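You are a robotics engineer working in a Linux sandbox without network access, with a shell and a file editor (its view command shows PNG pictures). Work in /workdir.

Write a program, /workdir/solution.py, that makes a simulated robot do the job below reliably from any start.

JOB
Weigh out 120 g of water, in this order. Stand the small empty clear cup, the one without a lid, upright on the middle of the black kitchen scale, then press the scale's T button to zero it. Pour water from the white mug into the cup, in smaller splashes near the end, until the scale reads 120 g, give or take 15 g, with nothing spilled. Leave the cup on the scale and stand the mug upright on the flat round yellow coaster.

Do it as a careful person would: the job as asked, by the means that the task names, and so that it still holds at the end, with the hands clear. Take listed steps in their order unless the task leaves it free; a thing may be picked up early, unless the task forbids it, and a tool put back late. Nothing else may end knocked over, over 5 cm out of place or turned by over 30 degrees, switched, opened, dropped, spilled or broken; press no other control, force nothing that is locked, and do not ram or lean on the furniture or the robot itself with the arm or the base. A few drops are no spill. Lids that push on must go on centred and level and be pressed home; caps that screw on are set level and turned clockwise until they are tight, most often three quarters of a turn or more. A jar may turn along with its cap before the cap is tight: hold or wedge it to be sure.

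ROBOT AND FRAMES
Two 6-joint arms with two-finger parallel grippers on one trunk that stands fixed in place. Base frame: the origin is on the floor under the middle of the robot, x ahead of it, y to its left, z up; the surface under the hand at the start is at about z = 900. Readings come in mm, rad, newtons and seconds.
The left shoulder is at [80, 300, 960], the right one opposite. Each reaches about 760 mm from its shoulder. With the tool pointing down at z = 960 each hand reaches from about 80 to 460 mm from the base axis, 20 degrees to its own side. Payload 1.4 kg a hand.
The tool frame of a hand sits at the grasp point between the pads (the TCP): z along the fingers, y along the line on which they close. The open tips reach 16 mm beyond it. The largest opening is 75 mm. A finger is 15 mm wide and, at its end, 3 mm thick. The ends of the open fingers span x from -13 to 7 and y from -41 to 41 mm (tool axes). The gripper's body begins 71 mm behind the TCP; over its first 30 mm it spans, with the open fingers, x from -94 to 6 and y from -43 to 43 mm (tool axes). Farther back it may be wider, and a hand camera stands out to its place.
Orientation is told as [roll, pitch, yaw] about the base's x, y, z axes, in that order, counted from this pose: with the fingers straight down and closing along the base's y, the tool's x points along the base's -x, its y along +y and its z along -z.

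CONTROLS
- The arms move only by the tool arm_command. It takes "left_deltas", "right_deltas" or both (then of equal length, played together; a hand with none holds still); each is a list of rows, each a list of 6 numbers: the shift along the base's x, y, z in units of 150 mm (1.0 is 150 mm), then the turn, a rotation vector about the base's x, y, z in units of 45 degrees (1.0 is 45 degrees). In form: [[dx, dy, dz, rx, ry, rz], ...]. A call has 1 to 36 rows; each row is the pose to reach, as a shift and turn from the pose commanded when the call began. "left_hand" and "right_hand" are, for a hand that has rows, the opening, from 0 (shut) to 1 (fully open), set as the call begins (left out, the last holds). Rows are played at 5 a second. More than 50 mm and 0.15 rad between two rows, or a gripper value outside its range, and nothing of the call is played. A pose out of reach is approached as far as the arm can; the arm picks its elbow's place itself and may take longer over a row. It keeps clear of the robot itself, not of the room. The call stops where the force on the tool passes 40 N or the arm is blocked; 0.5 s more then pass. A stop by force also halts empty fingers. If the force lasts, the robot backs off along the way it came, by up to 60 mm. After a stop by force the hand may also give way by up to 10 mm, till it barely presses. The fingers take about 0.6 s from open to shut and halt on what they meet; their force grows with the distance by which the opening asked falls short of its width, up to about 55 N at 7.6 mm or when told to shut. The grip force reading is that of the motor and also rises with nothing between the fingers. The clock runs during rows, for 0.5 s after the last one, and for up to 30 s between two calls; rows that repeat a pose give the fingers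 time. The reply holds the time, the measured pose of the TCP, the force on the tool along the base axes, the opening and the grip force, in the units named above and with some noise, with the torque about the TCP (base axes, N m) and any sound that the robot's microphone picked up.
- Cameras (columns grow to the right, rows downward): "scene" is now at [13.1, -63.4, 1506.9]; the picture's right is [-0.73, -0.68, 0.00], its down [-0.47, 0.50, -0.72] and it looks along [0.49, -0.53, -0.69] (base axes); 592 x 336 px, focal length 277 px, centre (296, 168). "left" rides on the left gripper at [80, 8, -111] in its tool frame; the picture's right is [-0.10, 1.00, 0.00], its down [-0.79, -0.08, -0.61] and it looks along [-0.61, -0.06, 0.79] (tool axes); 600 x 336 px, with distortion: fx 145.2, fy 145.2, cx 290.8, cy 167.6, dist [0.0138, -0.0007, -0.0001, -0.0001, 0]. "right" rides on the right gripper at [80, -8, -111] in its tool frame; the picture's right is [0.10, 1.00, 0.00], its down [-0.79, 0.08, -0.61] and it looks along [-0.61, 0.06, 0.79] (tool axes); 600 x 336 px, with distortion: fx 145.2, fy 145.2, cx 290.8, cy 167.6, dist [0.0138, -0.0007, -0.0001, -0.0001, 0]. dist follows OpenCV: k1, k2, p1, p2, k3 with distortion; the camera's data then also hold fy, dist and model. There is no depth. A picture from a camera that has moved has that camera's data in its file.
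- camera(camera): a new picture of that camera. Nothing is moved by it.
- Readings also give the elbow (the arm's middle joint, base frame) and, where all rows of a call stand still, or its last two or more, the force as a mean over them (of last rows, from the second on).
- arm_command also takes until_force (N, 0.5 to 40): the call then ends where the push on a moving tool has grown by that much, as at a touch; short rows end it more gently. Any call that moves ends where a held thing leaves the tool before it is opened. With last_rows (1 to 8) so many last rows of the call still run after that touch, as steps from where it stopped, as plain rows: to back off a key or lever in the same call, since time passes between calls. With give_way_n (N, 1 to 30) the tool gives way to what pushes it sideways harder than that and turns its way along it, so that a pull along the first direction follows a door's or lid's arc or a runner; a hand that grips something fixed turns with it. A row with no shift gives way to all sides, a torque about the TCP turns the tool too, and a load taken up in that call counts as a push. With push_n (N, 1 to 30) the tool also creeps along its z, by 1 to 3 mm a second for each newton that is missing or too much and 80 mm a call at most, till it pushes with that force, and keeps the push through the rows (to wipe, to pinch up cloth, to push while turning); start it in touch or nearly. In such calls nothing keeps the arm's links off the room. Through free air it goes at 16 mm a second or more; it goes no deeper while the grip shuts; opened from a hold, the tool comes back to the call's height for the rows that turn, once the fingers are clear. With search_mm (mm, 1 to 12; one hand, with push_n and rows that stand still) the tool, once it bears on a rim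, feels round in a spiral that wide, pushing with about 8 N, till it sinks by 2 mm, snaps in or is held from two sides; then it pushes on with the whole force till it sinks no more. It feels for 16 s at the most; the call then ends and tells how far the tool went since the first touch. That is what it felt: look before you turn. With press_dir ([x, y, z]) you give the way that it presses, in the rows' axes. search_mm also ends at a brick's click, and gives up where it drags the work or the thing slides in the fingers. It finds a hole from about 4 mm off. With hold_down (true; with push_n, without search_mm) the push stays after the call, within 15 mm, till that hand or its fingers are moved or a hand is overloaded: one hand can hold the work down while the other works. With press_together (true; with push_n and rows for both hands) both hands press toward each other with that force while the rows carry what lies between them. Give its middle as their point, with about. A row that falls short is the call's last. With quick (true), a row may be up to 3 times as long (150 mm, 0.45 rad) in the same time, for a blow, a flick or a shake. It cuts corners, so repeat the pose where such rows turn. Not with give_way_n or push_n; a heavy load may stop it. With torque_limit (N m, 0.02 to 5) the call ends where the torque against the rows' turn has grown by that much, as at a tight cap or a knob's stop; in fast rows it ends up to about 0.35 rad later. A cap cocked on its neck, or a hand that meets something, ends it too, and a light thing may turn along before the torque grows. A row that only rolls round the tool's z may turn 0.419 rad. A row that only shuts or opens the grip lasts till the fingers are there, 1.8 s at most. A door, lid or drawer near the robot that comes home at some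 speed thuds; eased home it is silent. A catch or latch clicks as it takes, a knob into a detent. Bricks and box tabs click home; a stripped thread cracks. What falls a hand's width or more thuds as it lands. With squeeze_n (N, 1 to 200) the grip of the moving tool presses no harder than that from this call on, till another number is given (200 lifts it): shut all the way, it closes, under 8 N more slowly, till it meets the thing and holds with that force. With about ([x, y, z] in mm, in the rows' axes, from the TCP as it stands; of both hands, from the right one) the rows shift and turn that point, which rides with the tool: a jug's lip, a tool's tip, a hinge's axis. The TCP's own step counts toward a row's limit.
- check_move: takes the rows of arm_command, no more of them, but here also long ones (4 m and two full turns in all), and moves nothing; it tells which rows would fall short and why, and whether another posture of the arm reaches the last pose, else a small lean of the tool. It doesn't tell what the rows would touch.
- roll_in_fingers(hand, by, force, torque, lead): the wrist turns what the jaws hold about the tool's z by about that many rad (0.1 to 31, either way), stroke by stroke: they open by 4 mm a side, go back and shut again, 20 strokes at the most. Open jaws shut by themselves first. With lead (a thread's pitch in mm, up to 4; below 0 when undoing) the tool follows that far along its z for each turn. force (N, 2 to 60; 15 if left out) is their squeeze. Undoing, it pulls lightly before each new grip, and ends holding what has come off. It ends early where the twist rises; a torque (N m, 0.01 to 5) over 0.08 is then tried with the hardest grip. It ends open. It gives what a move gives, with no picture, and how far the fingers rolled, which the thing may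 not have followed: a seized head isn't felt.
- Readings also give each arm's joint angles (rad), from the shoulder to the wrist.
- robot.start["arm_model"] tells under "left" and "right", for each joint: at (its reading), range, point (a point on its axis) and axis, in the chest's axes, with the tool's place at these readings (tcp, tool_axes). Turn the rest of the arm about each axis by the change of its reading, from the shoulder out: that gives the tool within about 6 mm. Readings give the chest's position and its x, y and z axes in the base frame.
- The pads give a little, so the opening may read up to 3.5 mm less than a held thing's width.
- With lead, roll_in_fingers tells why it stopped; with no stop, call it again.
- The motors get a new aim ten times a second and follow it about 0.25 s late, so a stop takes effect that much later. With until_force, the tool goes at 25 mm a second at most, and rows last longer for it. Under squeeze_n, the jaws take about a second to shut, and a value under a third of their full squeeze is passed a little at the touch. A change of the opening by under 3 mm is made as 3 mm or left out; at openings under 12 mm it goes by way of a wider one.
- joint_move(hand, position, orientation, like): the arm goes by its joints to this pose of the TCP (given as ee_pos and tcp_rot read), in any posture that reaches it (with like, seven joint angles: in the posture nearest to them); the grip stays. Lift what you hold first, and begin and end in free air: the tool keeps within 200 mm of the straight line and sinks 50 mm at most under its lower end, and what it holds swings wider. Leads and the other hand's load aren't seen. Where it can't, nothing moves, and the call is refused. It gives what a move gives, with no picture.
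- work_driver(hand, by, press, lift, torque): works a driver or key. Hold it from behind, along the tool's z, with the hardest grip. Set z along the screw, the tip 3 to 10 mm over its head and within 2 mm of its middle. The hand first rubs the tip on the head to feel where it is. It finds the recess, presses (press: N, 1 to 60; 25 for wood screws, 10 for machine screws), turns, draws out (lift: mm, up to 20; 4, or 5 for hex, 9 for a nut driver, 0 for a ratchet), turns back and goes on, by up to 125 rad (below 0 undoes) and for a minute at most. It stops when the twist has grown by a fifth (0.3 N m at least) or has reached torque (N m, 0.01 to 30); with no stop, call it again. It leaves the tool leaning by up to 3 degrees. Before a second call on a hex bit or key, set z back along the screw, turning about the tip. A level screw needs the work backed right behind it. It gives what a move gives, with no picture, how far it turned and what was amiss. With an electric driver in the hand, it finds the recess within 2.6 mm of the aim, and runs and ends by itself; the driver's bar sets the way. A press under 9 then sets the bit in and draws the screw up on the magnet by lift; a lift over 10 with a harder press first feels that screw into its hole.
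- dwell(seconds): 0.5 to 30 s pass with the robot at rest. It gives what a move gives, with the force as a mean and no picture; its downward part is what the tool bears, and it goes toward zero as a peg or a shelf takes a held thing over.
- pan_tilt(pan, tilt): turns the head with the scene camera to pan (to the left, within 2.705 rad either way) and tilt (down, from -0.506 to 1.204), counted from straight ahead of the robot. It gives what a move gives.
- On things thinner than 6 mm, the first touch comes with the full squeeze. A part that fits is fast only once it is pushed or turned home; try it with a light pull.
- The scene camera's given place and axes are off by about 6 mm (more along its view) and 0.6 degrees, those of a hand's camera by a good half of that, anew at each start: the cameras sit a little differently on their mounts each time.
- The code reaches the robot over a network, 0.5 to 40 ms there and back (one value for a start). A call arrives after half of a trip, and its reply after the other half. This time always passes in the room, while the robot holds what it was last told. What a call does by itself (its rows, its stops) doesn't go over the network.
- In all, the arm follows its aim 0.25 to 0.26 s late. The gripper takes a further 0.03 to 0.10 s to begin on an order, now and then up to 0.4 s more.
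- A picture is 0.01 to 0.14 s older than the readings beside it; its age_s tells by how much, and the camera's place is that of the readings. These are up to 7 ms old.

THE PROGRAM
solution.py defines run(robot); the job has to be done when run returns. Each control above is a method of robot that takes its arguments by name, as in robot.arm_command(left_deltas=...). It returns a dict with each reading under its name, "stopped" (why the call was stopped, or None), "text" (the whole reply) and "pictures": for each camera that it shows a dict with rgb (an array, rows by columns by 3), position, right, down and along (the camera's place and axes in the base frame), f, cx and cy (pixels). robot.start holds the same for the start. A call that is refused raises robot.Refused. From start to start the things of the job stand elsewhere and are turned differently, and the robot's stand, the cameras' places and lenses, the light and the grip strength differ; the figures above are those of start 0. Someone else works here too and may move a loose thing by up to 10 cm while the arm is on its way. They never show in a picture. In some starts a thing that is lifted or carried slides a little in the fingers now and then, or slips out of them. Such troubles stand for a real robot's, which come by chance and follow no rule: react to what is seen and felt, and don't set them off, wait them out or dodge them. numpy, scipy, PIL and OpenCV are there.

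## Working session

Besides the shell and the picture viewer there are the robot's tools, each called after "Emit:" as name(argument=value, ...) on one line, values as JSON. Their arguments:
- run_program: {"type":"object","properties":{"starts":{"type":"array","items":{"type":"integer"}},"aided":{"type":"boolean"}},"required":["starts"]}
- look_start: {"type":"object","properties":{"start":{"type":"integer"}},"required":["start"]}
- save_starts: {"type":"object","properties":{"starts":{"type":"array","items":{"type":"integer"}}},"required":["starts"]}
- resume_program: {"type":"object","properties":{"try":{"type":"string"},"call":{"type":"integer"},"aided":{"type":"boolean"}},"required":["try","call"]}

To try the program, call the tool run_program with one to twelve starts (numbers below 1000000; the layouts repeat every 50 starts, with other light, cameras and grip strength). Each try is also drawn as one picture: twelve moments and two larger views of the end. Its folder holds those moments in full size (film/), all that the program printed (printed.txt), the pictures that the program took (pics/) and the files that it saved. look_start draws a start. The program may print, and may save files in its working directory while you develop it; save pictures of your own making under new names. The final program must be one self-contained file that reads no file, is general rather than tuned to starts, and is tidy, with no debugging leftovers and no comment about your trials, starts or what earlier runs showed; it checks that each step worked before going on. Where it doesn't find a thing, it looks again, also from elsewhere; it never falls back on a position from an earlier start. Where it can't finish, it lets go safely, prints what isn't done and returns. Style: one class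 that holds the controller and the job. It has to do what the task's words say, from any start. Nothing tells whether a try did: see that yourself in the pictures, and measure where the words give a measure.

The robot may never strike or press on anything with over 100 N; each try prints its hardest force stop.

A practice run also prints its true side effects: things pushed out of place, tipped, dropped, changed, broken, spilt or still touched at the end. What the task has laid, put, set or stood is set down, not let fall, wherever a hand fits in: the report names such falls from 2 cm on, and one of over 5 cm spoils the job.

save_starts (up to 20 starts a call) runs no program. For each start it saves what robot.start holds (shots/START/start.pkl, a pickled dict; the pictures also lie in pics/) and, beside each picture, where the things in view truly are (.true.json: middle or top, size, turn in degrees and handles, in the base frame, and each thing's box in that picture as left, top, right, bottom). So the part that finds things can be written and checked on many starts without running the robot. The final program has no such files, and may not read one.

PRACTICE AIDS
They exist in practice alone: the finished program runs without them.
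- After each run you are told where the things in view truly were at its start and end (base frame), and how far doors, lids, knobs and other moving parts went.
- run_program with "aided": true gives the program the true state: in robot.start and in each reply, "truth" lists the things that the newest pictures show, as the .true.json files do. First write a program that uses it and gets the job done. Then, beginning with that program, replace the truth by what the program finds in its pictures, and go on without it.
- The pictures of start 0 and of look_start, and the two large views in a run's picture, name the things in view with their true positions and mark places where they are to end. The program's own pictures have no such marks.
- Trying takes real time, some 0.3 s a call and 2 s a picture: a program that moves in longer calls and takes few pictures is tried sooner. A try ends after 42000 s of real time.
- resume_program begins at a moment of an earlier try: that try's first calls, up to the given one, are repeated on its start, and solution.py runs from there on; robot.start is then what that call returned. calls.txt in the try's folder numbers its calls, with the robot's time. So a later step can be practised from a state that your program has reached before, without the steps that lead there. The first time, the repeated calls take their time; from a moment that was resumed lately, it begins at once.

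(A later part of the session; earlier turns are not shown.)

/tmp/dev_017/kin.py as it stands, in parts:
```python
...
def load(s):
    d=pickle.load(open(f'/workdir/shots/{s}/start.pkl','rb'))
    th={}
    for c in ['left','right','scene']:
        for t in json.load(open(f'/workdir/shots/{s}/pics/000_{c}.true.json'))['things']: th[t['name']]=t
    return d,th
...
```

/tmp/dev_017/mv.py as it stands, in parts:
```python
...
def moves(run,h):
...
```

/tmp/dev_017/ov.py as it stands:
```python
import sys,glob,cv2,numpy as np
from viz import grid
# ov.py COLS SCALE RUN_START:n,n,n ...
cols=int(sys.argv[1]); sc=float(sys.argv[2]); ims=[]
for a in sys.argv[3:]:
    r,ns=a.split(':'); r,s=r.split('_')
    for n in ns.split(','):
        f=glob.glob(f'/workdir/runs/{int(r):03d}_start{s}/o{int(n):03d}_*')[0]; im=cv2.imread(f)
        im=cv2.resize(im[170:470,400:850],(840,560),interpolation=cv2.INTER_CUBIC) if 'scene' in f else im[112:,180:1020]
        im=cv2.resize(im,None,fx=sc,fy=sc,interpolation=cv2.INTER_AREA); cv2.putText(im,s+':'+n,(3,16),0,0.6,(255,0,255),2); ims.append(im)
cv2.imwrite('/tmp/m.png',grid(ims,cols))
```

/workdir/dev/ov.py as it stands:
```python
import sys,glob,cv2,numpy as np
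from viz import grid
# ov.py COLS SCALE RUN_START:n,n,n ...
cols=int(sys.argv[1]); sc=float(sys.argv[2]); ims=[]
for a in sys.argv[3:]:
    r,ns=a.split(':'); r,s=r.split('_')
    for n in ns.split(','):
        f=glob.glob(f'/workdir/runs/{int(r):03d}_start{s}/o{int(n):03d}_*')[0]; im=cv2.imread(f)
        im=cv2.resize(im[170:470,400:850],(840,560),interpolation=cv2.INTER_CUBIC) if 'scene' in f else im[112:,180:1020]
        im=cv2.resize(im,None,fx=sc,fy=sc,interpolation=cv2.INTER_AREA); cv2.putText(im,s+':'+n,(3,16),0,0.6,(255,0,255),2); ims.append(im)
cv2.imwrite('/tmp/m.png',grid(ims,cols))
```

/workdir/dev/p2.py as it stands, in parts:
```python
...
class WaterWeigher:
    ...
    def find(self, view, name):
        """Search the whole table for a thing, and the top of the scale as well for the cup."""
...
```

Emit:
run_program(starts=[108,112,114,115,118,119,120,121,123,126,133,143], aided=true)

```text
start 108: the program ran to its end; ended at 224 s after 172 calls; force stops 0; side effects: none; picture: runs/020_start108/film.png
truly, at the start (base frame, mm): rinsing cup middle [466.0, 279.0, 943.0], turned 168.0 degrees; kitchen scale pan top [548.0, 90.0, 918.0], turned -90.0 degrees; kitchen scale tare button middle [444.0, 35.0, 919.0], slid to -0.0 (shut 0.0, open 2.0); plastic mug middle [476.0, -203.0, 955.0], turned 73.0 degrees; round coaster middle [652.0, -178.0, 902.0], turned -76.0 degrees; kitchen scale middle [530.0, 90.0, 909.0], turned -90.0 degrees; gear bearing middle [660.0, -300.0, 907.0], turned -90.0 degrees; sorting tray middle [687.0, -430.0, 917.0], turned -90.0 degrees; sponge middle [700.0, 390.0, 916.0]; chick figurine middle [672.0, 480.0, 920.0], turned -60.0 degrees; sanding block middle [720.0, 280.0, 915.0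], turned -2.0 degrees; fox figurine middle [667.0, 529.0, 925.0], turned -100.0 degrees; plastic scraper middle [725.0, 212.0, 906.0], turned -90.0 degrees
truly, at the end (base frame, mm): rinsing cup middle [549.0, 86.0, 961.0], turned 147.0 degrees; kitchen scale pan top [548.0, 90.0, 918.0], turned -90.0 degrees; kitchen scale tare button middle [444.0, 35.0, 919.0], slid to -0.0 (shut 0.0, open 2.0); plastic mug middle [637.0, -184.0, 959.0], turned -169.0 degrees; round coaster middle [652.0, -178.0, 902.0], turned -76.0 degrees
truly, parts that move: kitchen scale tare button slides from 0 (shut) to 2 (open) mm: -0 at the start, -0 to 2 on the way, -0 at the end; dryer heat dial turns from -45 (shut) to 45 (open) degrees: -45 at the start, -45 to -45 on the way, -45 at the end; green sun gear turns from 0 (shut) to 360 (open) degrees: 0 at the start, 0 to 0 on the way, 0 at the end; dryer start button slides from 0 (shut) to 2 (open) mm: -0 at the start, -0 to -0 on the way, -0 at the end; dryer power switch slides from 0 (shut) to 9 (open) mm: 0 at the start, 0 to 0 on the way, 0 at the end; dryer lid turns from 0 (shut) to 100 (open) degrees: -0 at the start, -0 to -0 on the way, -0 at the end; green gear turns from 0 (shut) to 360 (open) degrees: -0 at the start, -0 to -0 on the way, -0 at the end; green gear turns from 0 (shut) to 360 (open) degrees: -0 at the start, -0 to -0 on the way, -0 at the end

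start 112: the program ran to its end; ended at 232 s after 182 calls; force stops 0; side effects: none; picture: runs/020_start112/film.png
truly, at the start (base frame, mm): rinsing cup middle [478.0, 409.0, 943.0], turned 91.0 degrees; kitchen scale pan top [548.0, 90.0, 918.0], turned -90.0 degrees; kitchen scale tare button middle [444.0, 35.0, 919.0], slid to -0.0 (shut 0.0, open 2.0); plastic mug middle [438.0, -84.0, 955.0], turned 90.0 degrees; round coaster middle [617.0, -150.0, 902.0], turned -19.0 degrees; gear bearing middle [660.0, -300.0, 907.0], turned -90.0 degrees; penguin figurine middle [669.0, 589.0, 927.0], turned -70.0 degrees; fox figurine middle [667.0, 529.0, 925.0], turned -100.0 degrees; sorting tray middle [687.0, -430.0, 917.0], turned -90.0 degrees; gnome figurine middle [672.0, 645.0, 937.0], turned -105.0 degrees; chick figurine middle [672.0, 480.0, 920.0], turned -60.0 degrees; owl figurine middle [668.0, 699.0, 930.0], turned -80.0 degrees
truly, at the end (base frame, mm): rinsing cup middle [550.0, 89.0, 961.0], turned 48.0 degrees; kitchen scale pan top [548.0, 90.0, 918.0], turned -90.0 degrees; kitchen scale tare button middle [444.0, 35.0, 919.0], slid to -0.0 (shut 0.0, open 2.0); plastic mug middle [602.0, -153.0, 959.0], turned -165.0 degrees; round coaster middle [617.0, -150.0, 902.0], turned -19.0 degrees
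truly, parts that move: kitchen scale tare button slides from 0 (shut) to 2 (open) mm: -0 at the start, -0 to 2 on the way, -0 at the end; dryer heat dial turns from -45 (shut) to 45 (open) degrees: -45 at the start, -45 to -45 on the way, -45 at the end; dryer start button slides from 0 (shut) to 2 (open) mm: -0 at the start, -0 to -0 on the way, -0 at the end; dryer lid turns from 0 (shut) to 100 (open) degrees: -0 at the start, -0 to -0 on the way, -0 at the end; green gear turns from 0 (shut) to 360 (open) degrees: -0 at the start, -0 to -0 on the way, -0 at the end; green gear turns from 0 (shut) to 360 (open) degrees: -0 at the start, -0 to -0 on the way, -0 at the end; green sun gear turns from 0 (shut) to 360 (open) degrees: 0 at the start, 0 to 0 on the way, 0 at the end; green gear turns from 0 (shut) to 360 (open) degrees: -0 at the start, -0 to -0 on the way, -0 at the end

start 114: the program ran to its end; ended at 200 s after 166 calls; force stops 0; side effects: none; picture: runs/020_start114/film.png
truly, at the start (base frame, mm): rinsing cup middle [483.0, 402.0, 943.0], turned -144.0 degrees; kitchen scale pan top [548.0, 90.0, 918.0], turned -90.0 degrees; kitchen scale tare button middle [444.0, 35.0, 919.0], slid to -0.0 (shut 0.0, open 2.0); plastic mug middle [478.0, -77.0, 955.0], turned -155.0 degrees; round coaster middle [645.0, -87.0, 902.0], turned -10.0 degrees; gear bearing middle [660.0, -300.0, 907.0], turned -90.0 degrees; sorting tray middle [687.0, -430.0, 917.0], turned -90.0 degrees; penguin figurine middle [669.0, 589.0, 927.0], turned -70.0 degrees; fox figurine middle [667.0, 529.0, 925.0], turned -100.0 degrees; gnome figurine middle [672.0, 645.0, 937.0], turned -105.0 degrees; chick figurine middle [672.0, 480.0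, 920.0], turned -60.0 degrees; owl figurine middle [668.0, 699.0, 930.0], turned -80.0 degrees
truly, at the end (base frame, mm): rinsing cup middle [550.0, 86.0, 961.0], turned 180.0 degrees; kitchen scale pan top [548.0, 90.0, 918.0], turned -90.0 degrees; kitchen scale tare button middle [444.0, 35.0, 919.0], slid to -0.0 (shut 0.0, open 2.0); plastic mug middle [634.0, -94.0, 959.0], turned -161.0 degrees; round coaster middle [646.0, -87.0, 902.0], turned -10.0 degrees
truly, parts that move: kitchen scale tare button slides from 0 (shut) to 2 (open) mm: -0 at the start, -0 to 2 on the way, -0 at the end; dryer heat dial turns from -45 (shut) to 45 (open) degrees: -45 at the start, -45 to -45 on the way, -45 at the end; green gear turns from 0 (shut) to 360 (open) degrees: -0 at the start, -0 to -0 on the way, -0 at the end; green gear turns from 0 (shut) to 360 (open) degrees: -0 at the start, -0 to -0 on the way, -0 at the end; green sun gear turns from 0 (shut) to 360 (open) degrees: 0 at the start, 0 to 0 on the way, 0 at the end; green gear turns from 0 (shut) to 360 (open) degrees: -0 at the start, -0 to -0 on the way, -0 at the end; dryer start button slides from 0 (shut) to 2 (open) mm: -0 at the start, -0 to -0 on the way, -0 at the end; dryer power switch slides from 0 (shut) to 9 (open) mm: 0 at the start, 0 to 0 on the way, 0 at the end

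start 115: the program ran to its end; ended at 213 s after 142 calls; force stops 0; side effects: jug tipped; spilled 248 ml or g; something was spilt; picture: runs/020_start115/film.png
truly, at the start (base frame, mm): rinsing cup middle [521.0, 360.0, 943.0], turned -74.0 degrees; kitchen scale pan top [548.0, 40.0, 918.0], turned -90.0 degrees; kitchen scale tare button middle [444.0, -15.0, 919.0], slid to -0.0 (shut 0.0, open 2.0); plastic mug middle [462.0, -171.0, 955.0], turned 140.0 degrees; round coaster middle [643.0, -166.0, 902.0], turned 167.0 degrees; gear bearing middle [660.0, -350.0, 907.0], turned -90.0 degrees; penguin figurine middle [669.0, 539.0, 927.0], turned -70.0 degrees; gnome figurine middle [672.0, 595.0, 937.0], turned -105.0 degrees; fox figurine middle [667.0, 479.0, 925.0], turned -100.0 degrees; owl figurine middle [668.0, 649.0, 930.0], turned -80.0 degrees; chick figurine middle [672.0, 430.0, 920.0], turned -60.0 degrees; kitchen scale middle [530.0, 40.0, 909.0], turned -90.0 degrees; sorting tray middle [687.0, -480.0, 917.0], turned -90.0 degrees; dryer heat dial middle [751.0, -280.0, 944.0], turned to -45.0 degrees (shut -45.0, open 45.0)
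truly, at the end (base frame, mm): rinsing cup middle [550.0, 40.0, 961.0], turned -109.0 degrees; kitchen scale pan top [548.0, 40.0, 918.0], turned -90.0 degrees; kitchen scale tare button middle [444.0, -15.0, 919.0], slid to -0.0 (shut 0.0, open 2.0); plastic mug middle [502.0, -148.0, 932.0], turned -129.0 degrees; round coaster middle [643.0, -166.0, 902.0], turned 167.0 degrees
truly, parts that move: kitchen scale tare button slides from 0 (shut) to 2 (open) mm: -0 at the start, -0 to 2 on the way, -0 at the end; dryer heat dial turns from -45 (shut) to 45 (open) degrees: -45 at the start, -45 to -45 on the way, -45 at the end; dryer start button slides from 0 (shut) to 2 (open) mm: -0 at the start, -0 to -0 on the way, -0 at the end; dryer power switch slides from 0 (shut) to 9 (open) mm: 0 at the start, 0 to 0 on the way, 0 at the end

start 118: the program ran to its end; ended at 249 s after 188 calls; force stops 0; side effects: none; picture: runs/020_start118/film.png
truly, at the start (base frame, mm): rinsing cup middle [531.0, 268.0, 943.0], turned 178.0 degrees; kitchen scale pan top [548.0, 90.0, 918.0], turned -90.0 degrees; kitchen scale tare button middle [444.0, 35.0, 919.0], slid to -0.0 (shut 0.0, open 2.0); plastic mug middle [480.0, -187.0, 955.0], turned 9.0 degrees; round coaster middle [636.0, -109.0, 902.0], turned -2.0 degrees; kitchen scale middle [530.0, 90.0, 909.0], turned -90.0 degrees; gear bearing middle [660.0, -300.0, 907.0], turned -90.0 degrees; sorting tray middle [687.0, -430.0, 917.0], turned -90.0 degrees; sponge middle [700.0, 390.0, 916.0]; chick figurine middle [672.0, 480.0, 920.0], turned -60.0 degrees; sanding block middle [720.0, 280.0, 915.0], turned -2.0 degrees; fox figurine middle [667.0, 529.0, 925.0], turned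 -100.0 degrees; plastic scraper middle [725.0, 212.0, 906.0], turned -90.0 degrees
truly, at the end (base frame, mm): rinsing cup middle [549.0, 87.0, 961.0], turned 158.0 degrees; kitchen scale pan top [548.0, 90.0, 918.0], turned -90.0 degrees; kitchen scale tare button middle [444.0, 35.0, 919.0], slid to -0.0 (shut 0.0, open 2.0); plastic mug middle [620.0, -114.0, 959.0], turned -162.0 degrees; round coaster middle [636.0, -109.0, 902.0], turned -2.0 degrees
truly, parts that move: kitchen scale tare button slides from 0 (shut) to 2 (open) mm: -0 at the start, -0 to 2 on the way, -0 at the end; dryer heat dial turns from -45 (shut) to 45 (open) degrees: -45 at the start, -45 to -45 on the way, -45 at the end; dryer power switch slides from 0 (shut) to 9 (open) mm: 0 at the start, 0 to 0 on the way, 0 at the end; dryer start button slides from 0 (shut) to 2 (open) mm: -0 at the start, -0 to -0 on the way, -0 at the end; dryer lid turns from 0 (shut) to 100 (open) degrees: -0 at the start, -0 to -0 on the way, -0 at the end; green gear turns from 0 (shut) to 360 (open) degrees: -0 at the start, -0 to -0 on the way, -0 at the end; green gear turns from 0 (shut) to 360 (open) degrees: -0 at the start, -0 to -0 on the way, -0 at the end; green gear turns from 0 (shut) to 360 (open) degrees: -0 at the start, -0 to -0 on the way, -0 at the end

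start 119: the program ran to its end; ended at 287 s after 219 calls; force stops 0; side effects: none; picture: runs/020_start119/film.png
truly, at the start (base frame, mm): rinsing cup middle [534.0, 458.0, 943.0], turned 137.0 degrees; kitchen scale pan top [598.0, 140.0, 918.0], turned -90.0 degrees; kitchen scale tare button middle [494.0, 85.0, 919.0], slid to -0.0 (shut 0.0, open 2.0); plastic mug middle [529.0, -63.0, 955.0], turned 61.0 degrees; round coaster middle [716.0, -102.0, 902.0], turned -103.0 degrees; gear bearing middle [710.0, -250.0, 907.0], turned -90.0 degrees; sorting tray middle [737.0, -380.0, 917.0], turned -90.0 degrees; dryer power switch middle [809.0, -233.0, 928.0], slid to 0.0 (shut 0.0, open 9.0); dryer heat dial middle [801.0, -180.0, 944.0], turned to -45.0 degrees (shut -45.0, open 45.0); dryer start button middle [812.0, -242.0, 968.0], slid to -0.0 (shut 0.0, open 2.0)
truly, at the end (base frame, mm): rinsing cup middle [600.0, 139.0, 961.0], turned 102.0 degrees; kitchen scale pan top [598.0, 140.0, 918.0], turned -90.0 degrees; kitchen scale tare button middle [494.0, 85.0, 919.0], slid to -0.0 (shut 0.0, open 2.0); plastic mug middle [700.0, -110.0, 959.0], turned -164.0 degrees; round coaster middle [716.0, -102.0, 902.0], turned -103.0 degrees
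truly, parts that move: kitchen scale tare button slides from 0 (shut) to 2 (open) mm: -0 at the start, -0 to 2 on the way, -0 at the end; dryer power switch slides from 0 (shut) to 9 (open) mm: 0 at the start, 0 to 0 on the way, 0 at the end; dryer heat dial turns from -45 (shut) to 45 (open) degrees: -45 at the start, -45 to -45 on the way, -45 at the end; dryer start button slides from 0 (shut) to 2 (open) mm: -0 at the start, -0 to -0 on the way, -0 at the end; dryer lid turns from 0 (shut) to 100 (open) degrees: -0 at the start, -0 to -0 on the way, -0 at the end; green gear turns from 0 (shut) to 360 (open) degrees: -0 at the start, -0 to -0 on the way, -0 at the end; green gear turns from 0 (shut) to 360 (open) degrees: -0 at the start, -0 to -0 on the way, -0 at the end; green sun gear turns from 0 (shut) to 360 (open) degrees: 0 at the start, 0 to 0 on the way, 0 at the end

start 120: the program ran to its end; ended at 50 s after 37 calls; force stops 0; side effects: bead cup tipped; picture: runs/020_start120/film.png
truly, at the start (base frame, mm): rinsing cup middle [593.0, 339.0, 943.0], turned -14.0 degrees; kitchen scale pan top [548.0, 90.0, 918.0], turned -90.0 degrees; kitchen scale tare button middle [444.0, 35.0, 919.0], slid to -0.0 (shut 0.0, open 2.0); plastic mug middle [511.0, -214.0, 955.0], turned -32.0 degrees; round coaster middle [668.0, -149.0, 902.0], turned 72.0 degrees; kitchen scale middle [530.0, 90.0, 909.0], turned -90.0 degrees; gear bearing middle [660.0, -300.0, 907.0], turned -90.0 degrees; sorting tray middle [687.0, -430.0, 917.0], turned -90.0 degrees; sponge middle [700.0, 390.0, 916.0]; chick figurine middle [672.0, 480.0, 920.0], turned -60.0 degrees; sanding block middle [720.0, 280.0, 915.0], turned -2.0 degrees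; fox figurine middle [667.0, 529.0, 925.0], turned -100.0 degrees; plastic scraper middle [725.0, 212.0, 906.0], turned -90.0 degrees
truly, at the end (base frame, mm): rinsing cup middle [487.0, 341.0, 933.0], turned 56.0 degrees; kitchen scale pan top [548.0, 90.0, 918.0], turned -90.0 degrees; kitchen scale tare button middle [444.0, 35.0, 919.0], slid to -0.0 (shut 0.0, open 2.0); plastic mug middle [511.0, -214.0, 955.0], turned -32.0 degrees; round coaster middle [668.0, -149.0, 902.0], turned 72.0 degrees
truly, parts that move: kitchen scale tare button slides from 0 (shut) to 2 (open) mm: -0 at the start, -0 to -0 on the way, -0 at the end

start 121: the program ran to its end; ended at 199 s after 153 calls; force stops 0; side effects: none; picture: runs/020_start121/film.png
truly, at the start (base frame, mm): rinsing cup middle [628.0, 389.0, 943.0], turned -98.0 degrees; kitchen scale pan top [598.0, 90.0, 918.0], turned -90.0 degrees; kitchen scale tare button middle [494.0, 35.0, 919.0], slid to -0.0 (shut 0.0, open 2.0); plastic mug middle [482.0, -87.0, 955.0], turned -97.0 degrees; round coaster middle [720.0, -110.0, 902.0], turned 87.0 degrees; gear bearing middle [710.0, -300.0, 907.0], turned -90.0 degrees; sorting tray middle [737.0, -430.0, 917.0], turned -90.0 degrees; dryer heat dial middle [801.0, -230.0, 944.0], turned to -45.0 degrees (shut -45.0, open 45.0); dryer power switch middle [809.0, -283.0, 928.0], slid to 0.0 (shut 0.0, open 9.0); kitchen scale middle [580.0, 90.0, 909.0], turned -90.0 degrees; penguin figurine middle [719.0, 589.0, 927.0], turned -70.0 degrees; fox figurine middle [717.0, 529.0, 925.0], turned -100.0 degrees
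truly, at the end (base frame, mm): rinsing cup middle [599.0, 87.0, 961.0], turned -128.0 degrees; kitchen scale pan top [598.0, 90.0, 918.0], turned -90.0 degrees; kitchen scale tare button middle [494.0, 35.0, 919.0], slid to -0.0 (shut 0.0, open 2.0); plastic mug middle [710.0, -114.0, 959.0], turned -165.0 degrees; round coaster middle [720.0, -110.0, 902.0], turned 87.0 degrees
truly, parts that move: kitchen scale tare button slides from 0 (shut) to 2 (open) mm: -0 at the start, -0 to 2 on the way, -0 at the end; dryer heat dial turns from -45 (shut) to 45 (open) degrees: -45 at the start, -45 to -45 on the way, -45 at the end; dryer power switch slides from 0 (shut) to 9 (open) mm: 0 at the start, 0 to 0 on the way, 0 at the end; green sun gear turns from 0 (shut) to 360 (open) degrees: 0 at the start, 0 to 0 on the way, 0 at the end; dryer start button slides from 0 (shut) to 2 (open) mm: -0 at the start, -0 to -0 on the way, -0 at the end; green gear turns from 0 (shut) to 360 (open) degrees: -0 at the start, -0 to -0 on the way, -0 at the end; dryer lid turns from 0 (shut) to 100 (open) degrees: -0 at the start, -0 to -0 on the way, -0 at the end; green gear turns from 0 (shut) to 360 (open) degrees: -0 at the start, -0 to -0 on the way, -0 at the end

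start 123: the program ran to its end; ended at 113 s after 81 calls; force stops 0; side effects: jug tipped; spilled 249 ml or g; something was spilt; picture: runs/020_start123/film.png
truly, at the start (base frame, mm): rinsing cup middle [583.0, 193.0, 943.0], turned -51.0 degrees; kitchen scale pan top [548.0, -10.0, 918.0], turned -90.0 degrees; kitchen scale tare button middle [444.0, -65.0, 919.0], slid to -0.0 (shut 0.0, open 2.0); plastic mug middle [456.0, -206.0, 955.0], turned 49.0 degrees; round coaster middle [639.0, -257.0, 902.0], turned -74.0 degrees; kitchen scale middle [530.0, -10.0, 909.0], turned -90.0 degrees; gear bearing middle [660.0, -400.0, 907.0], turned -90.0 degrees; chick figurine middle [672.0, 380.0, 920.0], turned -60.0 degrees; fox figurine middle [667.0, 429.0, 925.0], turned -100.0 degrees; sponge middle [700.0, 290.0, 916.0]; penguin figurine middle [669.0, 489.0, 927.0], turned -70.0 degrees; sanding block middle [720.0, 180.0, 915.0], turned -2.0 degrees; gnome figurine middle [672.0, 545.0, 937.0], turned -105.0 degrees; sorting tray middle [687.0, -530.0, 917.0], turned -90.0 degrees
truly, at the end (base frame, mm): rinsing cup middle [549.0, -9.0, 961.0], turned -76.0 degrees; kitchen scale pan top [549.0, -4.0, 918.0], turned -94.0 degrees; kitchen scale tare button middle [442.0, -52.0, 919.0], slid to -0.0 (shut 0.0, open 2.0); plastic mug middle [416.0, -189.0, 931.0], turned 136.0 degrees; round coaster middle [639.0, -257.0, 902.0], turned -74.0 degrees
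truly, parts that move: kitchen scale tare button slides from 0 (shut) to 2 (open) mm: -0 at the start, -0 to 2 on the way, -0 at the end; dryer heat dial turns from -45 (shut) to 45 (open) degrees: -45 at the start, -45 to -45 on the way, -45 at the end; green gear turns from 0 (shut) to 360 (open) degrees: -0 at the start, -0 to -0 on the way, -0 at the end; green gear turns from 0 (shut) to 360 (open) degrees: -0 at the start, -0 to -0 on the way, -0 at the end; green gear turns from 0 (shut) to 360 (open) degrees: -0 at the start, -0 to -0 on the way, -0 at the end; green gear turns from 0 (shut) to 360 (open) degrees: -0 at the start, -0 to -0 on the way, -0 at the end; green sun gear turns from 0 (shut) to 360 (open) degrees: 0 at the start, 0 to 0 on the way, 0 at the end

start 126: the program ran to its end; ended at 199 s after 158 calls; force stops 0; side effects: none; picture: runs/020_start126/film.png
truly, at the start (base frame, mm): rinsing cup middle [498.0, 196.0, 943.0], turned 70.0 degrees; kitchen scale pan top [598.0, -60.0, 918.0], turned -90.0 degrees; kitchen scale tare button middle [494.0, -115.0, 919.0], slid to -0.0 (shut 0.0, open 2.0); plastic mug middle [508.0, -250.0, 955.0], turned -139.0 degrees; round coaster middle [701.0, -310.0, 902.0], turned -92.0 degrees; chick figurine middle [722.0, 330.0, 920.0], turned -60.0 degrees; fox figurine middle [717.0, 379.0, 925.0], turned -100.0 degrees; penguin figurine middle [719.0, 439.0, 927.0], turned -70.0 degrees; sponge middle [750.0, 240.0, 916.0]; kitchen scale middle [580.0, -60.0, 909.0], turned -90.0 degrees; gnome figurine middle [722.0, 495.0, 937.0], turned -105.0 degrees; owl figurine middle [718.0, 549.0, 930.0], turned -80.0 degrees; sanding block middle [770.0, 130.0, 915.0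], turned -2.0 degrees; gear bearing middle [710.0, -450.0, 907.0], turned -90.0 degrees
truly, at the end (base frame, mm): rinsing cup middle [602.0, -65.0, 961.0], turned 40.0 degrees; kitchen scale pan top [598.0, -60.0, 918.0], turned -90.0 degrees; kitchen scale tare button middle [494.0, -115.0, 919.0], slid to -0.0 (shut 0.0, open 2.0); plastic mug middle [688.0, -312.0, 959.0], turned 179.0 degrees; round coaster middle [701.0, -310.0, 902.0], turned -92.0 degrees
truly, parts that move: kitchen scale tare button slides from 0 (shut) to 2 (open) mm: -0 at the start, -0 to 2 on the way, -0 at the end; dryer heat dial turns from -45 (shut) to 45 (open) degrees: -45 at the start, -45 to -45 on the way, -45 at the end; green sun gear turns from 0 (shut) to 360 (open) degrees: 0 at the start, 0 to 0 on the way, 0 at the end; green gear turns from 0 (shut) to 360 (open) degrees: -0 at the start, -0 to -0 on the way, -0 at the end; green gear turns from 0 (shut) to 360 (open) degrees: -0 at the start, -0 to -0 on the way, -0 at the end; green gear turns from 0 (shut) to 360 (open) degrees: -0 at the start, -0 to -0 on the way, -0 at the end; green gear turns from 0 (shut) to 360 (open) degrees: -0 at the start, -0 to -0 on the way, -0 at the end; green gear turns from 0 (shut) to 360 (open) degrees: -0 at the start, -0 to -0 on the way, -0 at the end

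start 133: the program ran to its end; ended at 229 s after 174 calls; force stops 0; side effects: none; picture: runs/020_start133/film.png
truly, at the start (base frame, mm): rinsing cup middle [429.0, 250.0, 943.0], turned 50.0 degrees; kitchen scale pan top [548.0, -10.0, 918.0], turned -90.0 degrees; kitchen scale tare button middle [444.0, -65.0, 919.0], slid to -0.0 (shut 0.0, open 2.0); plastic mug middle [458.0, -291.0, 955.0], turned -100.0 degrees; round coaster middle [645.0, -243.0, 902.0], turned -161.0 degrees; gear bearing middle [660.0, -400.0, 907.0], turned -90.0 degrees; kitchen scale middle [530.0, -10.0, 909.0], turned -90.0 degrees; chick figurine middle [672.0, 380.0, 920.0], turned -60.0 degrees; fox figurine middle [667.0, 429.0, 925.0], turned -100.0 degrees; penguin figurine middle [669.0, 489.0, 927.0], turned -70.0 degrees; gnome figurine middle [672.0, 545.0, 937.0], turned -105.0 degrees; sponge middle [700.0, 290.0, 916.0]; owl figurine middle [668.0, 599.0, 930.0], turned -80.0 degrees; sorting tray middle [687.0, -530.0, 917.0], turned -90.0 degrees; dryer heat dial middle [751.0, -330.0, 944.0], turned to -45.0 degrees (shut -45.0, open 45.0)
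truly, at the end (base frame, mm): rinsing cup middle [548.0, -13.0, 961.0], turned 24.0 degrees; kitchen scale pan top [548.0, -10.0, 918.0], turned -90.0 degrees; kitchen scale tare button middle [444.0, -65.0, 919.0], slid to -0.0 (shut 0.0, open 2.0); plastic mug middle [629.0, -244.0, 959.0], turned -175.0 degrees; round coaster middle [645.0, -243.0, 902.0], turned -161.0 degrees
truly, parts that move: kitchen scale tare button slides from 0 (shut) to 2 (open) mm: -0 at the start, -0 to 2 on the way, -0 at the end; dryer heat dial turns from -45 (shut) to 45 (open) degrees: -45 at the start, -45 to -45 on the way, -45 at the end; dryer start button slides from 0 (shut) to 2 (open) mm: -0 at the start, -0 to -0 on the way, -0 at the end; dryer power switch slides from 0 (shut) to 9 (open) mm: 0 at the start, 0 to 0 on the way, 0 at the end; green sun gear turns from 0 (shut) to 360 (open) degrees: 0 at the start, 0 to 0 on the way, 0 at the end; green gear turns from 0 (shut) to 360 (open) degrees: -0 at the start, -0 to -0 on the way, -0 at the end; green gear turns from 0 (shut) to 360 (open) degrees: -0 at the start, -0 to -0 on the way, -0 at the end; green gear turns from 0 (shut) to 360 (open) degrees: -0 at the start, -0 to -0 on the way, -0 at the end

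start 143: the program ran to its end; ended at 254 s after 165 calls; force stops 0; side effects: none; picture: runs/020_start143/film.png
truly, at the start (base frame, mm): rinsing cup middle [529.0, 272.0, 943.0], turned -1.0 degrees; kitchen scale pan top [648.0, -10.0, 918.0], turned -90.0 degrees; kitchen scale tare button middle [544.0, -65.0, 919.0], slid to -0.0 (shut 0.0, open 2.0); plastic mug middle [573.0, -228.0, 955.0], turned -110.0 degrees; round coaster middle [749.0, -202.0, 902.0], turned -60.0 degrees; kitchen scale middle [630.0, -10.0, 909.0], turned -90.0 degrees; gear bearing middle [760.0, -400.0, 907.0], turned -90.0 degrees; chick figurine middle [772.0, 380.0, 920.0], turned -60.0 degrees; fox figurine middle [767.0, 429.0, 925.0], turned -100.0 degrees; sponge middle [800.0, 290.0, 916.0]; penguin figurine middle [769.0, 489.0, 927.0], turned -70.0 degrees; sanding block middle [820.0, 180.0, 915.0], turned -2.0 degrees
truly, at the end (base frame, mm): rinsing cup middle [652.0, -11.0, 961.0], turned -25.0 degrees; kitchen scale pan top [648.0, -10.0, 918.0], turned -90.0 degrees; plastic mug middle [573.0, -228.0, 955.0], turned -110.0 degrees; round coaster middle [749.0, -202.0, 902.0], turned -60.0 degrees
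truly, parts that move: kitchen scale tare button slides from 0 (shut) to 2 (open) mm: -0 at the start, -0 to 2 on the way, -0 at the end; dryer heat dial turns from -45 (shut) to 45 (open) degrees: -45 at the start, -45 to -45 on the way, -45 at the end; green gear turns from 0 (shut) to 360 (open) degrees: -0 at the start, -0 to -0 on the way, -0 at the end; green gear turns from 0 (shut) to 360 (open) degrees: -0 at the start, -0 to -0 on the way, -0 at the end; green sun gear turns from 0 (shut) to 360 (open) degrees: 0 at the start, 0 to 0 on the way, 0 at the end; green gear turns from 0 (shut) to 360 (open) degrees: -0 at the start, -0 to -0 on the way, -0 at the end; dryer start button slides from 0 (shut) to 2 (open) mm: -0 at the start, -0 to -0 on the way, -0 at the end
```

```bash
cd /workdir; grep -v '^$' runs/020_start115/printed.txt | awk '$1>=60' | cut -c1-190 | head -42; echo; grep -v '^$' runs/020_start120/printed.txt | cut -c1-190 | head -20
```

```text
 61  85.2 !!short right [-22.7   1.2 -29.5] [0.8 7.2 0.3]
 61  85.2   settle False right 4 [-23.7   0.  -27.8] [ 0.6  7.2 -0. ]
 67  95.7   shown right None
 68  95.7   shown scene None
 68  95.7  travel right [ 177. -504. 1070.] az -60 pitch 29 strain 0.00
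 70 102.8 find ['mug'] -> False False
 70 102.8 survey ['scale', 'cup'] -> None  sc+100/0 co+85/0 ~ mu-20/7 cu+73/0 cup[1 0 0] mug[-41 -24  23] yaw-90
 71 102.8   shown scene None
 71 102.8  travel right [433. -28. 987.] az 36 pitch 23 strain 0.03
 76 112.8   look S sc+100/0 cu+73/0 |R sc-55/11 co-0/0 mu-40/6 cu?40/2   E  cup[ 2 -1  0] mug[-41 -25  23] yaw-90
 80 117.8   settle True right 4 [-1.7 -0.7  1. ] [-0.2  0.2  0.2]
 82 117.8   look S sc+100/0 cu+74/0 |R sc+94/14 co-0/0 mu?25/5   E  cup[ 2 -1  0] mug[-41 -25  23] yaw-90
 90 130.9   shown right 25
 91 130.9   shown scene None
 91 130.9  travel right [ 177. -504. 1070.] az -60 pitch 29 strain 0.00
 93 137.8 find ['mug'] -> False False
 93 137.8 survey ['scale', 'cup'] -> None  sc+100/0 co+85/0 ~ mu-29/7 cu+67/0 cup[2 0 0] mug[-41 -25  23] yaw-90
 94 137.8   shown scene None
 94 137.8  travel right [427. -32. 987.] az 36 pitch 23 strain 0.00
 98 146.4   look S sc+100/0 cu+90/0 |R sc+93/0 co-0/0 mu-19/1 cu+63/0   E  cup[2 0 0] mug[-41 -25  23] yaw-90
102 149.4   look S sc+100/0 cu+80/0 |R sc+93/2 co-0/0 mu?7/1 cu?20/0   E  cup[ 3 -1  0] mug[-41 -25  23] yaw-90
110 162.2   shown right 25
111 162.2   shown scene None
111 162.2  travel right [ 177. -504. 1070.] az -60 pitch 29 strain 0.00
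113 169.1 find ['mug'] -> False False
113 169.1 survey ['scale', 'cup'] -> None  sc+100/0 co+87/0 ~ mu-35/4 cu+73/0 cup[3 0 0] mug[-41 -25  23] yaw-90
114 169.1   shown scene None
114 169.1  travel right [434. -27. 987.] az 36 pitch 23 strain 0.06
118 177.8   look S sc+100/0 cu+75/0 |R sc+93/0 co-21/0 mu-11/0 cu+64/0   E  cup[3 0 0] mug[-42 -25  23] yaw-90
122 180.9   look S sc+100/0 cu+81/0 |R sc+94/1 co-0/0 mu?5/0 cu+75/0   E  cup[3 0 0] mug[-42 -25  23] yaw-90
129 192.5   shown right 0
130 192.5   shown scene 0
130 192.5  travel right [ 177. -504. 1070.] az -60 pitch 29 strain 0.00
131 199.6 tare [] -> None 
132 199.6 find ['mug'] -> False False
134 201.7 find ['mug'] -> False False
136 204.0 find ['mug'] -> False False
138 206.6 find ['mug'] -> False False
140 209.7 find ['mug'] -> False False
142 213.3 find ['mug'] -> False False
  File "solution.py", line 1440, in g
    try: step()

  1   2.2  travel left [ 199.  489. 1070.] az 53 pitch 29 strain 0.00
  4   8.0  travel right [ 155. -515. 1070.] az -66 pitch 29 strain 0.00
  8  13.1 find ['scale'] -> True [536.1  88.  900. ]
  8  13.1 find ['coaster'] -> True [ 681.2 -155.   900. ]
  8  13.1 find ['mug'] -> True [ 502.1 -210.7  900. ]
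  8  13.1 find ['cup'] -> True [602.3 342.7 900. ]
  8  13.1 survey ['scale'] -> None  sc+100/0 co+100/0 mu+67/0 cu+77/0 cup[3 5 0] mug[-1 -8  0] yaw-12
 10  19.6 survey ['scale', 'coaster', 'mug', 'cup'] -> None  sc+100/0 co+100/0 mu+67/0 cu+75/0 cup[3 5 0] mug[-1 -8  0] yaw-12
 11  19.6   look S sc+100/0 co+100/0 mu+67/0 cu+81/0   E  cup[2 5 0] mug[-1 -8  0] yaw-13
 11  19.6  travel left [ 512.  335. 1058.] az 4 pitch 51 strain 0.00
 15  25.1   look S sc+100/0 co+100/0 mu+67/0 cu+90/0 |L f53[-2.3 -3.5 -1.6] sc+96/0 co-53/0 cu+81/0   E  cup[2 4 0] mug[-1 -8  0] yaw-13
 22  34.1   settle True left 6 [-3.3  1.1 -4. ] [0.2 0.9 0.1]
 24  34.1   look S sc+100/0 co+100/0 mu+67/0 cu?7/0 |L f57[-2.3 -3.8 -1.2] sc+100/0 co-53/0 cu-5/0   E  cup[47 34  0] mug[-1 -8  0] yaw-13
 25  35.6 pick ['cup', 'left', 75.0, 67.0, 8] -> False gap 75.1 cup[62 39 -8] mug[-1 -8  0] yaw-13
 25  35.6  travel left [ 178.  503. 1070.] az 59 pitch 29 strain 0.00
 27  39.5 find ['cup'] -> False False
 29  41.0 find ['cup'] -> False False
 31  42.8 find ['cup'] -> False False
 33  44.9 find ['cup'] -> False False
 35  47.4 find ['cup'] -> False False
```

```bash
cd /workdir && grep -v '^$' runs/020_start123/printed.txt | awk '$1>=36' | cut -c1-190 | head -20; echo; grep -v '^$' runs/020_start143/printed.txt | awk '$1>=40' | grep -v look| cut -c1-150 | head -32
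```

```text
 38  50.5 let_go cup ([547.0, -13.0, 962.0], 2, [917.0, 1006.0]) [0.5, -0.6, 1.5]
 41  55.4 set_down ['cup', 'scale'] -> True 
 41  55.4  travel left [ 175.  505. 1070.] az 60 pitch 29 strain 0.00
 43  61.2 survey ['scale', 'cup'] -> None  sc+100/0 co+100/0 mu+76/0 cu+75/0 cup[1 0 0] mug[ 1 -3  0] yaw+2
 43  61.2  travel right [428. -71. 987.] az 31 pitch 20 strain 0.00
 48  68.7   look S ~ sc+92/1 cu+59/0 |R sc+100/0 co+68/0 mu?18/0   E  cup[ 1 -3  0] mug[  21 -105   18] yaw-8
 53  72.8   look S sc+92/0 cu+57/0 |R sc+100/0 co-54/0 mu?0/0 cu+53/0   E  cup[ 1 -3  0] mug[  22 -105   18] yaw-8
 61  81.9   settle True right 8 [-1.7 -0.9 -5.9] [-0.5  0.6 -0. ]
 67  91.2   shown right 0
 68  91.2   shown scene 0
 68  91.2  travel right [ 180. -502. 1070.] az -59 pitch 29 strain 0.00
 70  99.7 tare [] -> None 
 71  99.7 find ['mug'] -> False False
 73 101.8 find ['mug'] -> False False
 75 104.2 find ['mug'] -> False False
 77 106.7 find ['mug'] -> False False
 79 109.5 find ['mug'] -> False False
 81 112.8 find ['mug'] -> False False
  File "solution.py", line 1440, in g
    try: step()

 41  56.4 set_down ['cup', 'scale'] -> True 
 41  56.4  travel left [ 178.  503. 1070.] az 59 pitch 29 strain 0.00
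 43  62.6 survey ['scale', 'cup'] -> None  sc+100/0 co+100/0 mu+91/0 cu+83/0 cup[1 0 0] mug[ 0 -3  0] yaw-1
 43  62.6  travel right [529. -77. 986.] az 25 pitch 36 strain 0.00
 58  82.6   shown right 0
 59  82.6   shown scene 0
 59  82.6  travel right [ 177. -504. 1070.] az -60 pitch 30 strain 0.00
 60  89.5 tare [] -> None 
 61  89.5 survey ['scale', 'coaster', 'mug', 'cup'] -> None  sc+100/0 co+100/0 mu+97/0 cu+86/0 cup[1 0 0] mug[ 0 -3  0] yaw-2
 63  89.5  travel right [ 534. -351. 1068.] az 67 pitch 60 strain 2.31
 72 102.3   settle False right 8 [12.1  5.7  4.8] [0.4 0.  6.1]
 73 103.6 pick ['mug', 'right', 50, 10.5, 200] -> False gap 49.8 cup[1 0 0] mug[ 0 -3  0] yaw-2
 73 103.6  travel right [ 177. -504. 1070.] az -60 pitch 30 strain 0.00
 75 109.4 survey ['scale', 'coaster', 'mug', 'cup'] -> None  sc+100/0 co+100/0 mu+97/0 cu+94/0 cup[1 0 0] mug[ 0 -3  0] yaw-2
 76 109.4  travel right [ 534. -351. 1068.] az 67 pitch 60 strain 2.31
 85 123.0   settle False right 8 [ 4.7 -5.4  6.6] [0.3 1.7 3.7]
 86 124.3 pick ['mug', 'right', 50, 10.5, 200] -> False gap 49.8 cup[1 0 0] mug[ 0 -3  0] yaw-2
 86 124.3  travel right [ 177. -504. 1070.] az -60 pitch 30 strain 0.00
 88 130.2 survey ['scale', 'coaster', 'mug', 'cup'] -> None  sc+100/0 co+100/0 mu+97/0 cu+81/0 cup[1 0 0] mug[ 0 -3  0] yaw-2
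 89 130.2  travel right [ 534. -351. 1068.] az 67 pitch 60 strain 2.30
 98 143.6   settle False right 8 [ 3.2 -9.   6.6] [0.2 1.9 3. ]
 99 144.9 pick ['mug', 'right', 50, 10.5, 200] -> False gap 49.8 cup[1 0 0] mug[ 0 -3  0] yaw-2
 99 144.9  travel right [ 177. -504. 1070.] az -60 pitch 30 strain 0.00
101 150.9 survey ['scale', 'coaster', 'mug', 'cup'] -> None  sc+100/0 co+100/0 mu+98/0 cu+88/0 cup[2 0 0] mug[ 0 -3  0] yaw-2
102 150.9  travel right [ 534. -351. 1068.] az 67 pitch 60 strain 2.30
111 164.3   settle False right 8 [  2.7 -11.4   6.2] [-0.2  2.   2.6]
112 165.6 pick ['mug', 'right', 50, 10.5, 200] -> False gap 49.8 cup[2 0 0] mug[ 0 -3  0] yaw-2
112 165.6  travel right [ 177. -504. 1070.] az -60 pitch 30 strain 0.00
114 171.6 survey ['scale', 'coaster', 'mug', 'cup'] -> None  sc+100/0 co+100/0 mu+98/0 cu+83/0 cup[2 0 0] mug[ 0 -3  0] yaw-2
115 171.6  travel right [ 534. -351. 1068.] az 67 pitch 60 strain 2.30
124 185.1   settle False right 8 [  2.6 -10.1   6. ] [-0.1  1.9  2.6]
125 186.5 pick ['mug', 'right', 50, 10.5, 200] -> False gap 49.8 cup[2 0 0] mug[ 0 -3  0] yaw-2
```

```bash
cd /workdir && grep -v '^$' runs/020_start115/printed.txt | awk '$1>=40 && $1<62' | cut -c1-190 | head; ./py - <<'E'
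import pickle,numpy as np
np.set_printoptions(precision=2,suppress=True,linewidth=200)
for run,h,a,b in (('115','right',43,62),('120','left',11,25),('123','right',43,50)):
  M=pickle.load(open(f'runs/020_start{run}/moves.pkl','rb')); print(run)
  for n,kw,r,_ in M[1:]:
    if a<=n<=b and h+'_deltas' in kw:
        d=np.array(kw[h+'_deltas'])
        print(n,len(d),(d[-1,:3]*150).round(1),r[h+'_ee_pos'],r[h+'_ft_force'],r['text'][r['text'].find('sound'):][:60] if 'sound' in r['text'] else '')
E
ls runs/020_start115/o0[45]* runs/020_start123/o04* runs/020_start120/o0[12]* | xargs -n1 basename | tr '\n' ' '
```

```text
 40  56.5 set_down ['cup', 'scale'] -> True 
 40  56.5  travel left [ 178.  503. 1070.] az 59 pitch 29 strain 0.00
 42  61.8 survey ['scale', 'cup'] -> None  sc+100/0 co+100/0 mu+80/0 cu+86/0 cup[2 0 0] mug[-1 -1  0] yaw+0
 42  61.8  travel right [433. -28. 987.] az 36 pitch 23 strain 0.03
 47  69.3   look S sc+90/0 cu+90/0 |R sc-59/25 co-36/1 mu?3/2 cu?18/0   E  cup[1 0 0] mug[ -4 -88   5] yaw+3
 55  79.2   settle False right 8 [-1.2 -2.1 -9.9] [-0.7  1.1 -0.3]
 57  79.2   look S sc+87/0 cu+85/0 |R sc-56/22 co-18/1 mu?9/4 cu?5/0   E  cup[1 0 0] mug[ -5 -90   6] yaw-2
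 61  85.2 !!short right [-22.7   1.2 -29.5] [0.8 7.2 0.3]
 61  85.2   settle False right 4 [-23.7   0.  -27.8] [ 0.6  7.2 -0. ]
115
o042_scene.jpg o046_scene.jpg o047_right.jpg o056_scene.jpg o057_right.jpg o010_scene.jpg o011_scene.jpg o014_scene.jpg o015_left.jpg o023_scene.jpg o024_left.jpg o027_scene.jpg o029_scene.jpg o043_scene.jpg o047_scene.jpg o048_right.jpg Traceback (most recent call last):
  File "<stdin>", line 8, in <module>
KeyError: 'text'
```

```bash
cd /workdir && ./py - <<'E'
import pickle,numpy as np
np.set_printoptions(precision=2,suppress=True,linewidth=200)
for run,h,a,b in (('115','right',43,48),('120','left',11,25),('123','right',43,50)):
  M=pickle.load(open(f'runs/020_start{run}/moves.pkl','rb')); print(run)
  for n,kw,r,_ in M[1:]:
    if a<=n<=b and h+'_deltas' in kw:
        d=np.array(kw[h+'_deltas'])
        print(n,len(d),(d[-1,:3]*150).round(1),r[h+'_ee_pos'],r[h+'_ft_force'],[ (k,v) for k,v in r.items() if 'sound' in k or 'heard' in k])
E
./py dev/ov.py 3 0.6 20_115:42,46 20_123:43,47 20_120:14,15,23,24,27
```

```text
115
43 23 [209.8 414.9 -68.8] [454.7, -35.2, 989.8] [5.2, 3.0, 4.1] []
44 3 [-3.6  0.5  4.8] [448.6, -36.3, 994.5] [-1.2, -0.3, 1.8] []
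45 3 [4.8 1.5 9.9] [454.0, -32.7, 999.2] [1.2, 0.8, 1.0] []
48 5 [ 10.9   6.3 -38.3] [466.6, -23.2, 984.0] [-4.1, -2.2, 3.0] []
120
12 16 [ 317.8 -157.2  -11.5] [511.3, 335.1, 1039.7] [-3.4, -0.3, -2.1] []
13 4 [-1.9  0.8 14.2] [512.5, 335.7, 1057.1] [-4.1, 0.5, -3.6] []
16 8 [ 18.7  -6.3 -88.1] [534.4, 329.3, 979.7] [-1.5, 0.2, 3.0] []
17 3 [-5.4  4.7 -7.7] [534.5, 330.5, 979.4] [-0.5, -0.3, 3.1] []
18 3 [-2.2 -0.1 -4.4] [535.2, 331.1, 979.1] [-1.2, -0.4, 3.9] []
19 3 [-2.7 -1.5 -4.2] [535.0, 330.2, 978.5] [-3.4, -0.6, 3.6] []
20 3 [-2.6  0.  -3.7] [535.0, 329.7, 978.2] [-3.7, 0.2, 2.1] []
21 3 [-2.6  1.3 -3.5] [535.1, 330.4, 977.6] [-3.7, -1.1, 3.7] []
22 3 [-2.5 -1.4 -3.1] [535.0, 329.2, 977.4] [-0.4, 0.1, 5.9] []
25 4 [-26.7  -5.3  40.7] [489.8, 326.2, 982.5] [3.6, 0.7, 1.2] []
123
44 23 [217.8 412.4 -87.6] [430.9, -66.9, 970.4] [1.0, -0.5, 1.8] []
45 3 [ 1.9 -4.8  6.3] [429.5, -70.9, 974.3] [-7.9, -5.3, -4.7] []
46 3 [0.6 2.3 4.9] [431.4, -69.1, 979.6] [-5.0, -2.1, -2.7] []
49 6 [ 12.6  22.8 -24.9] [443.4, -48.7, 955.0] [-2.3, -2.4, -1.0] []
50 3 [-3.  -0.6 -3.2] [441.1, -48.3, 951.5] [-2.7, -3.5, -0.5] []
```

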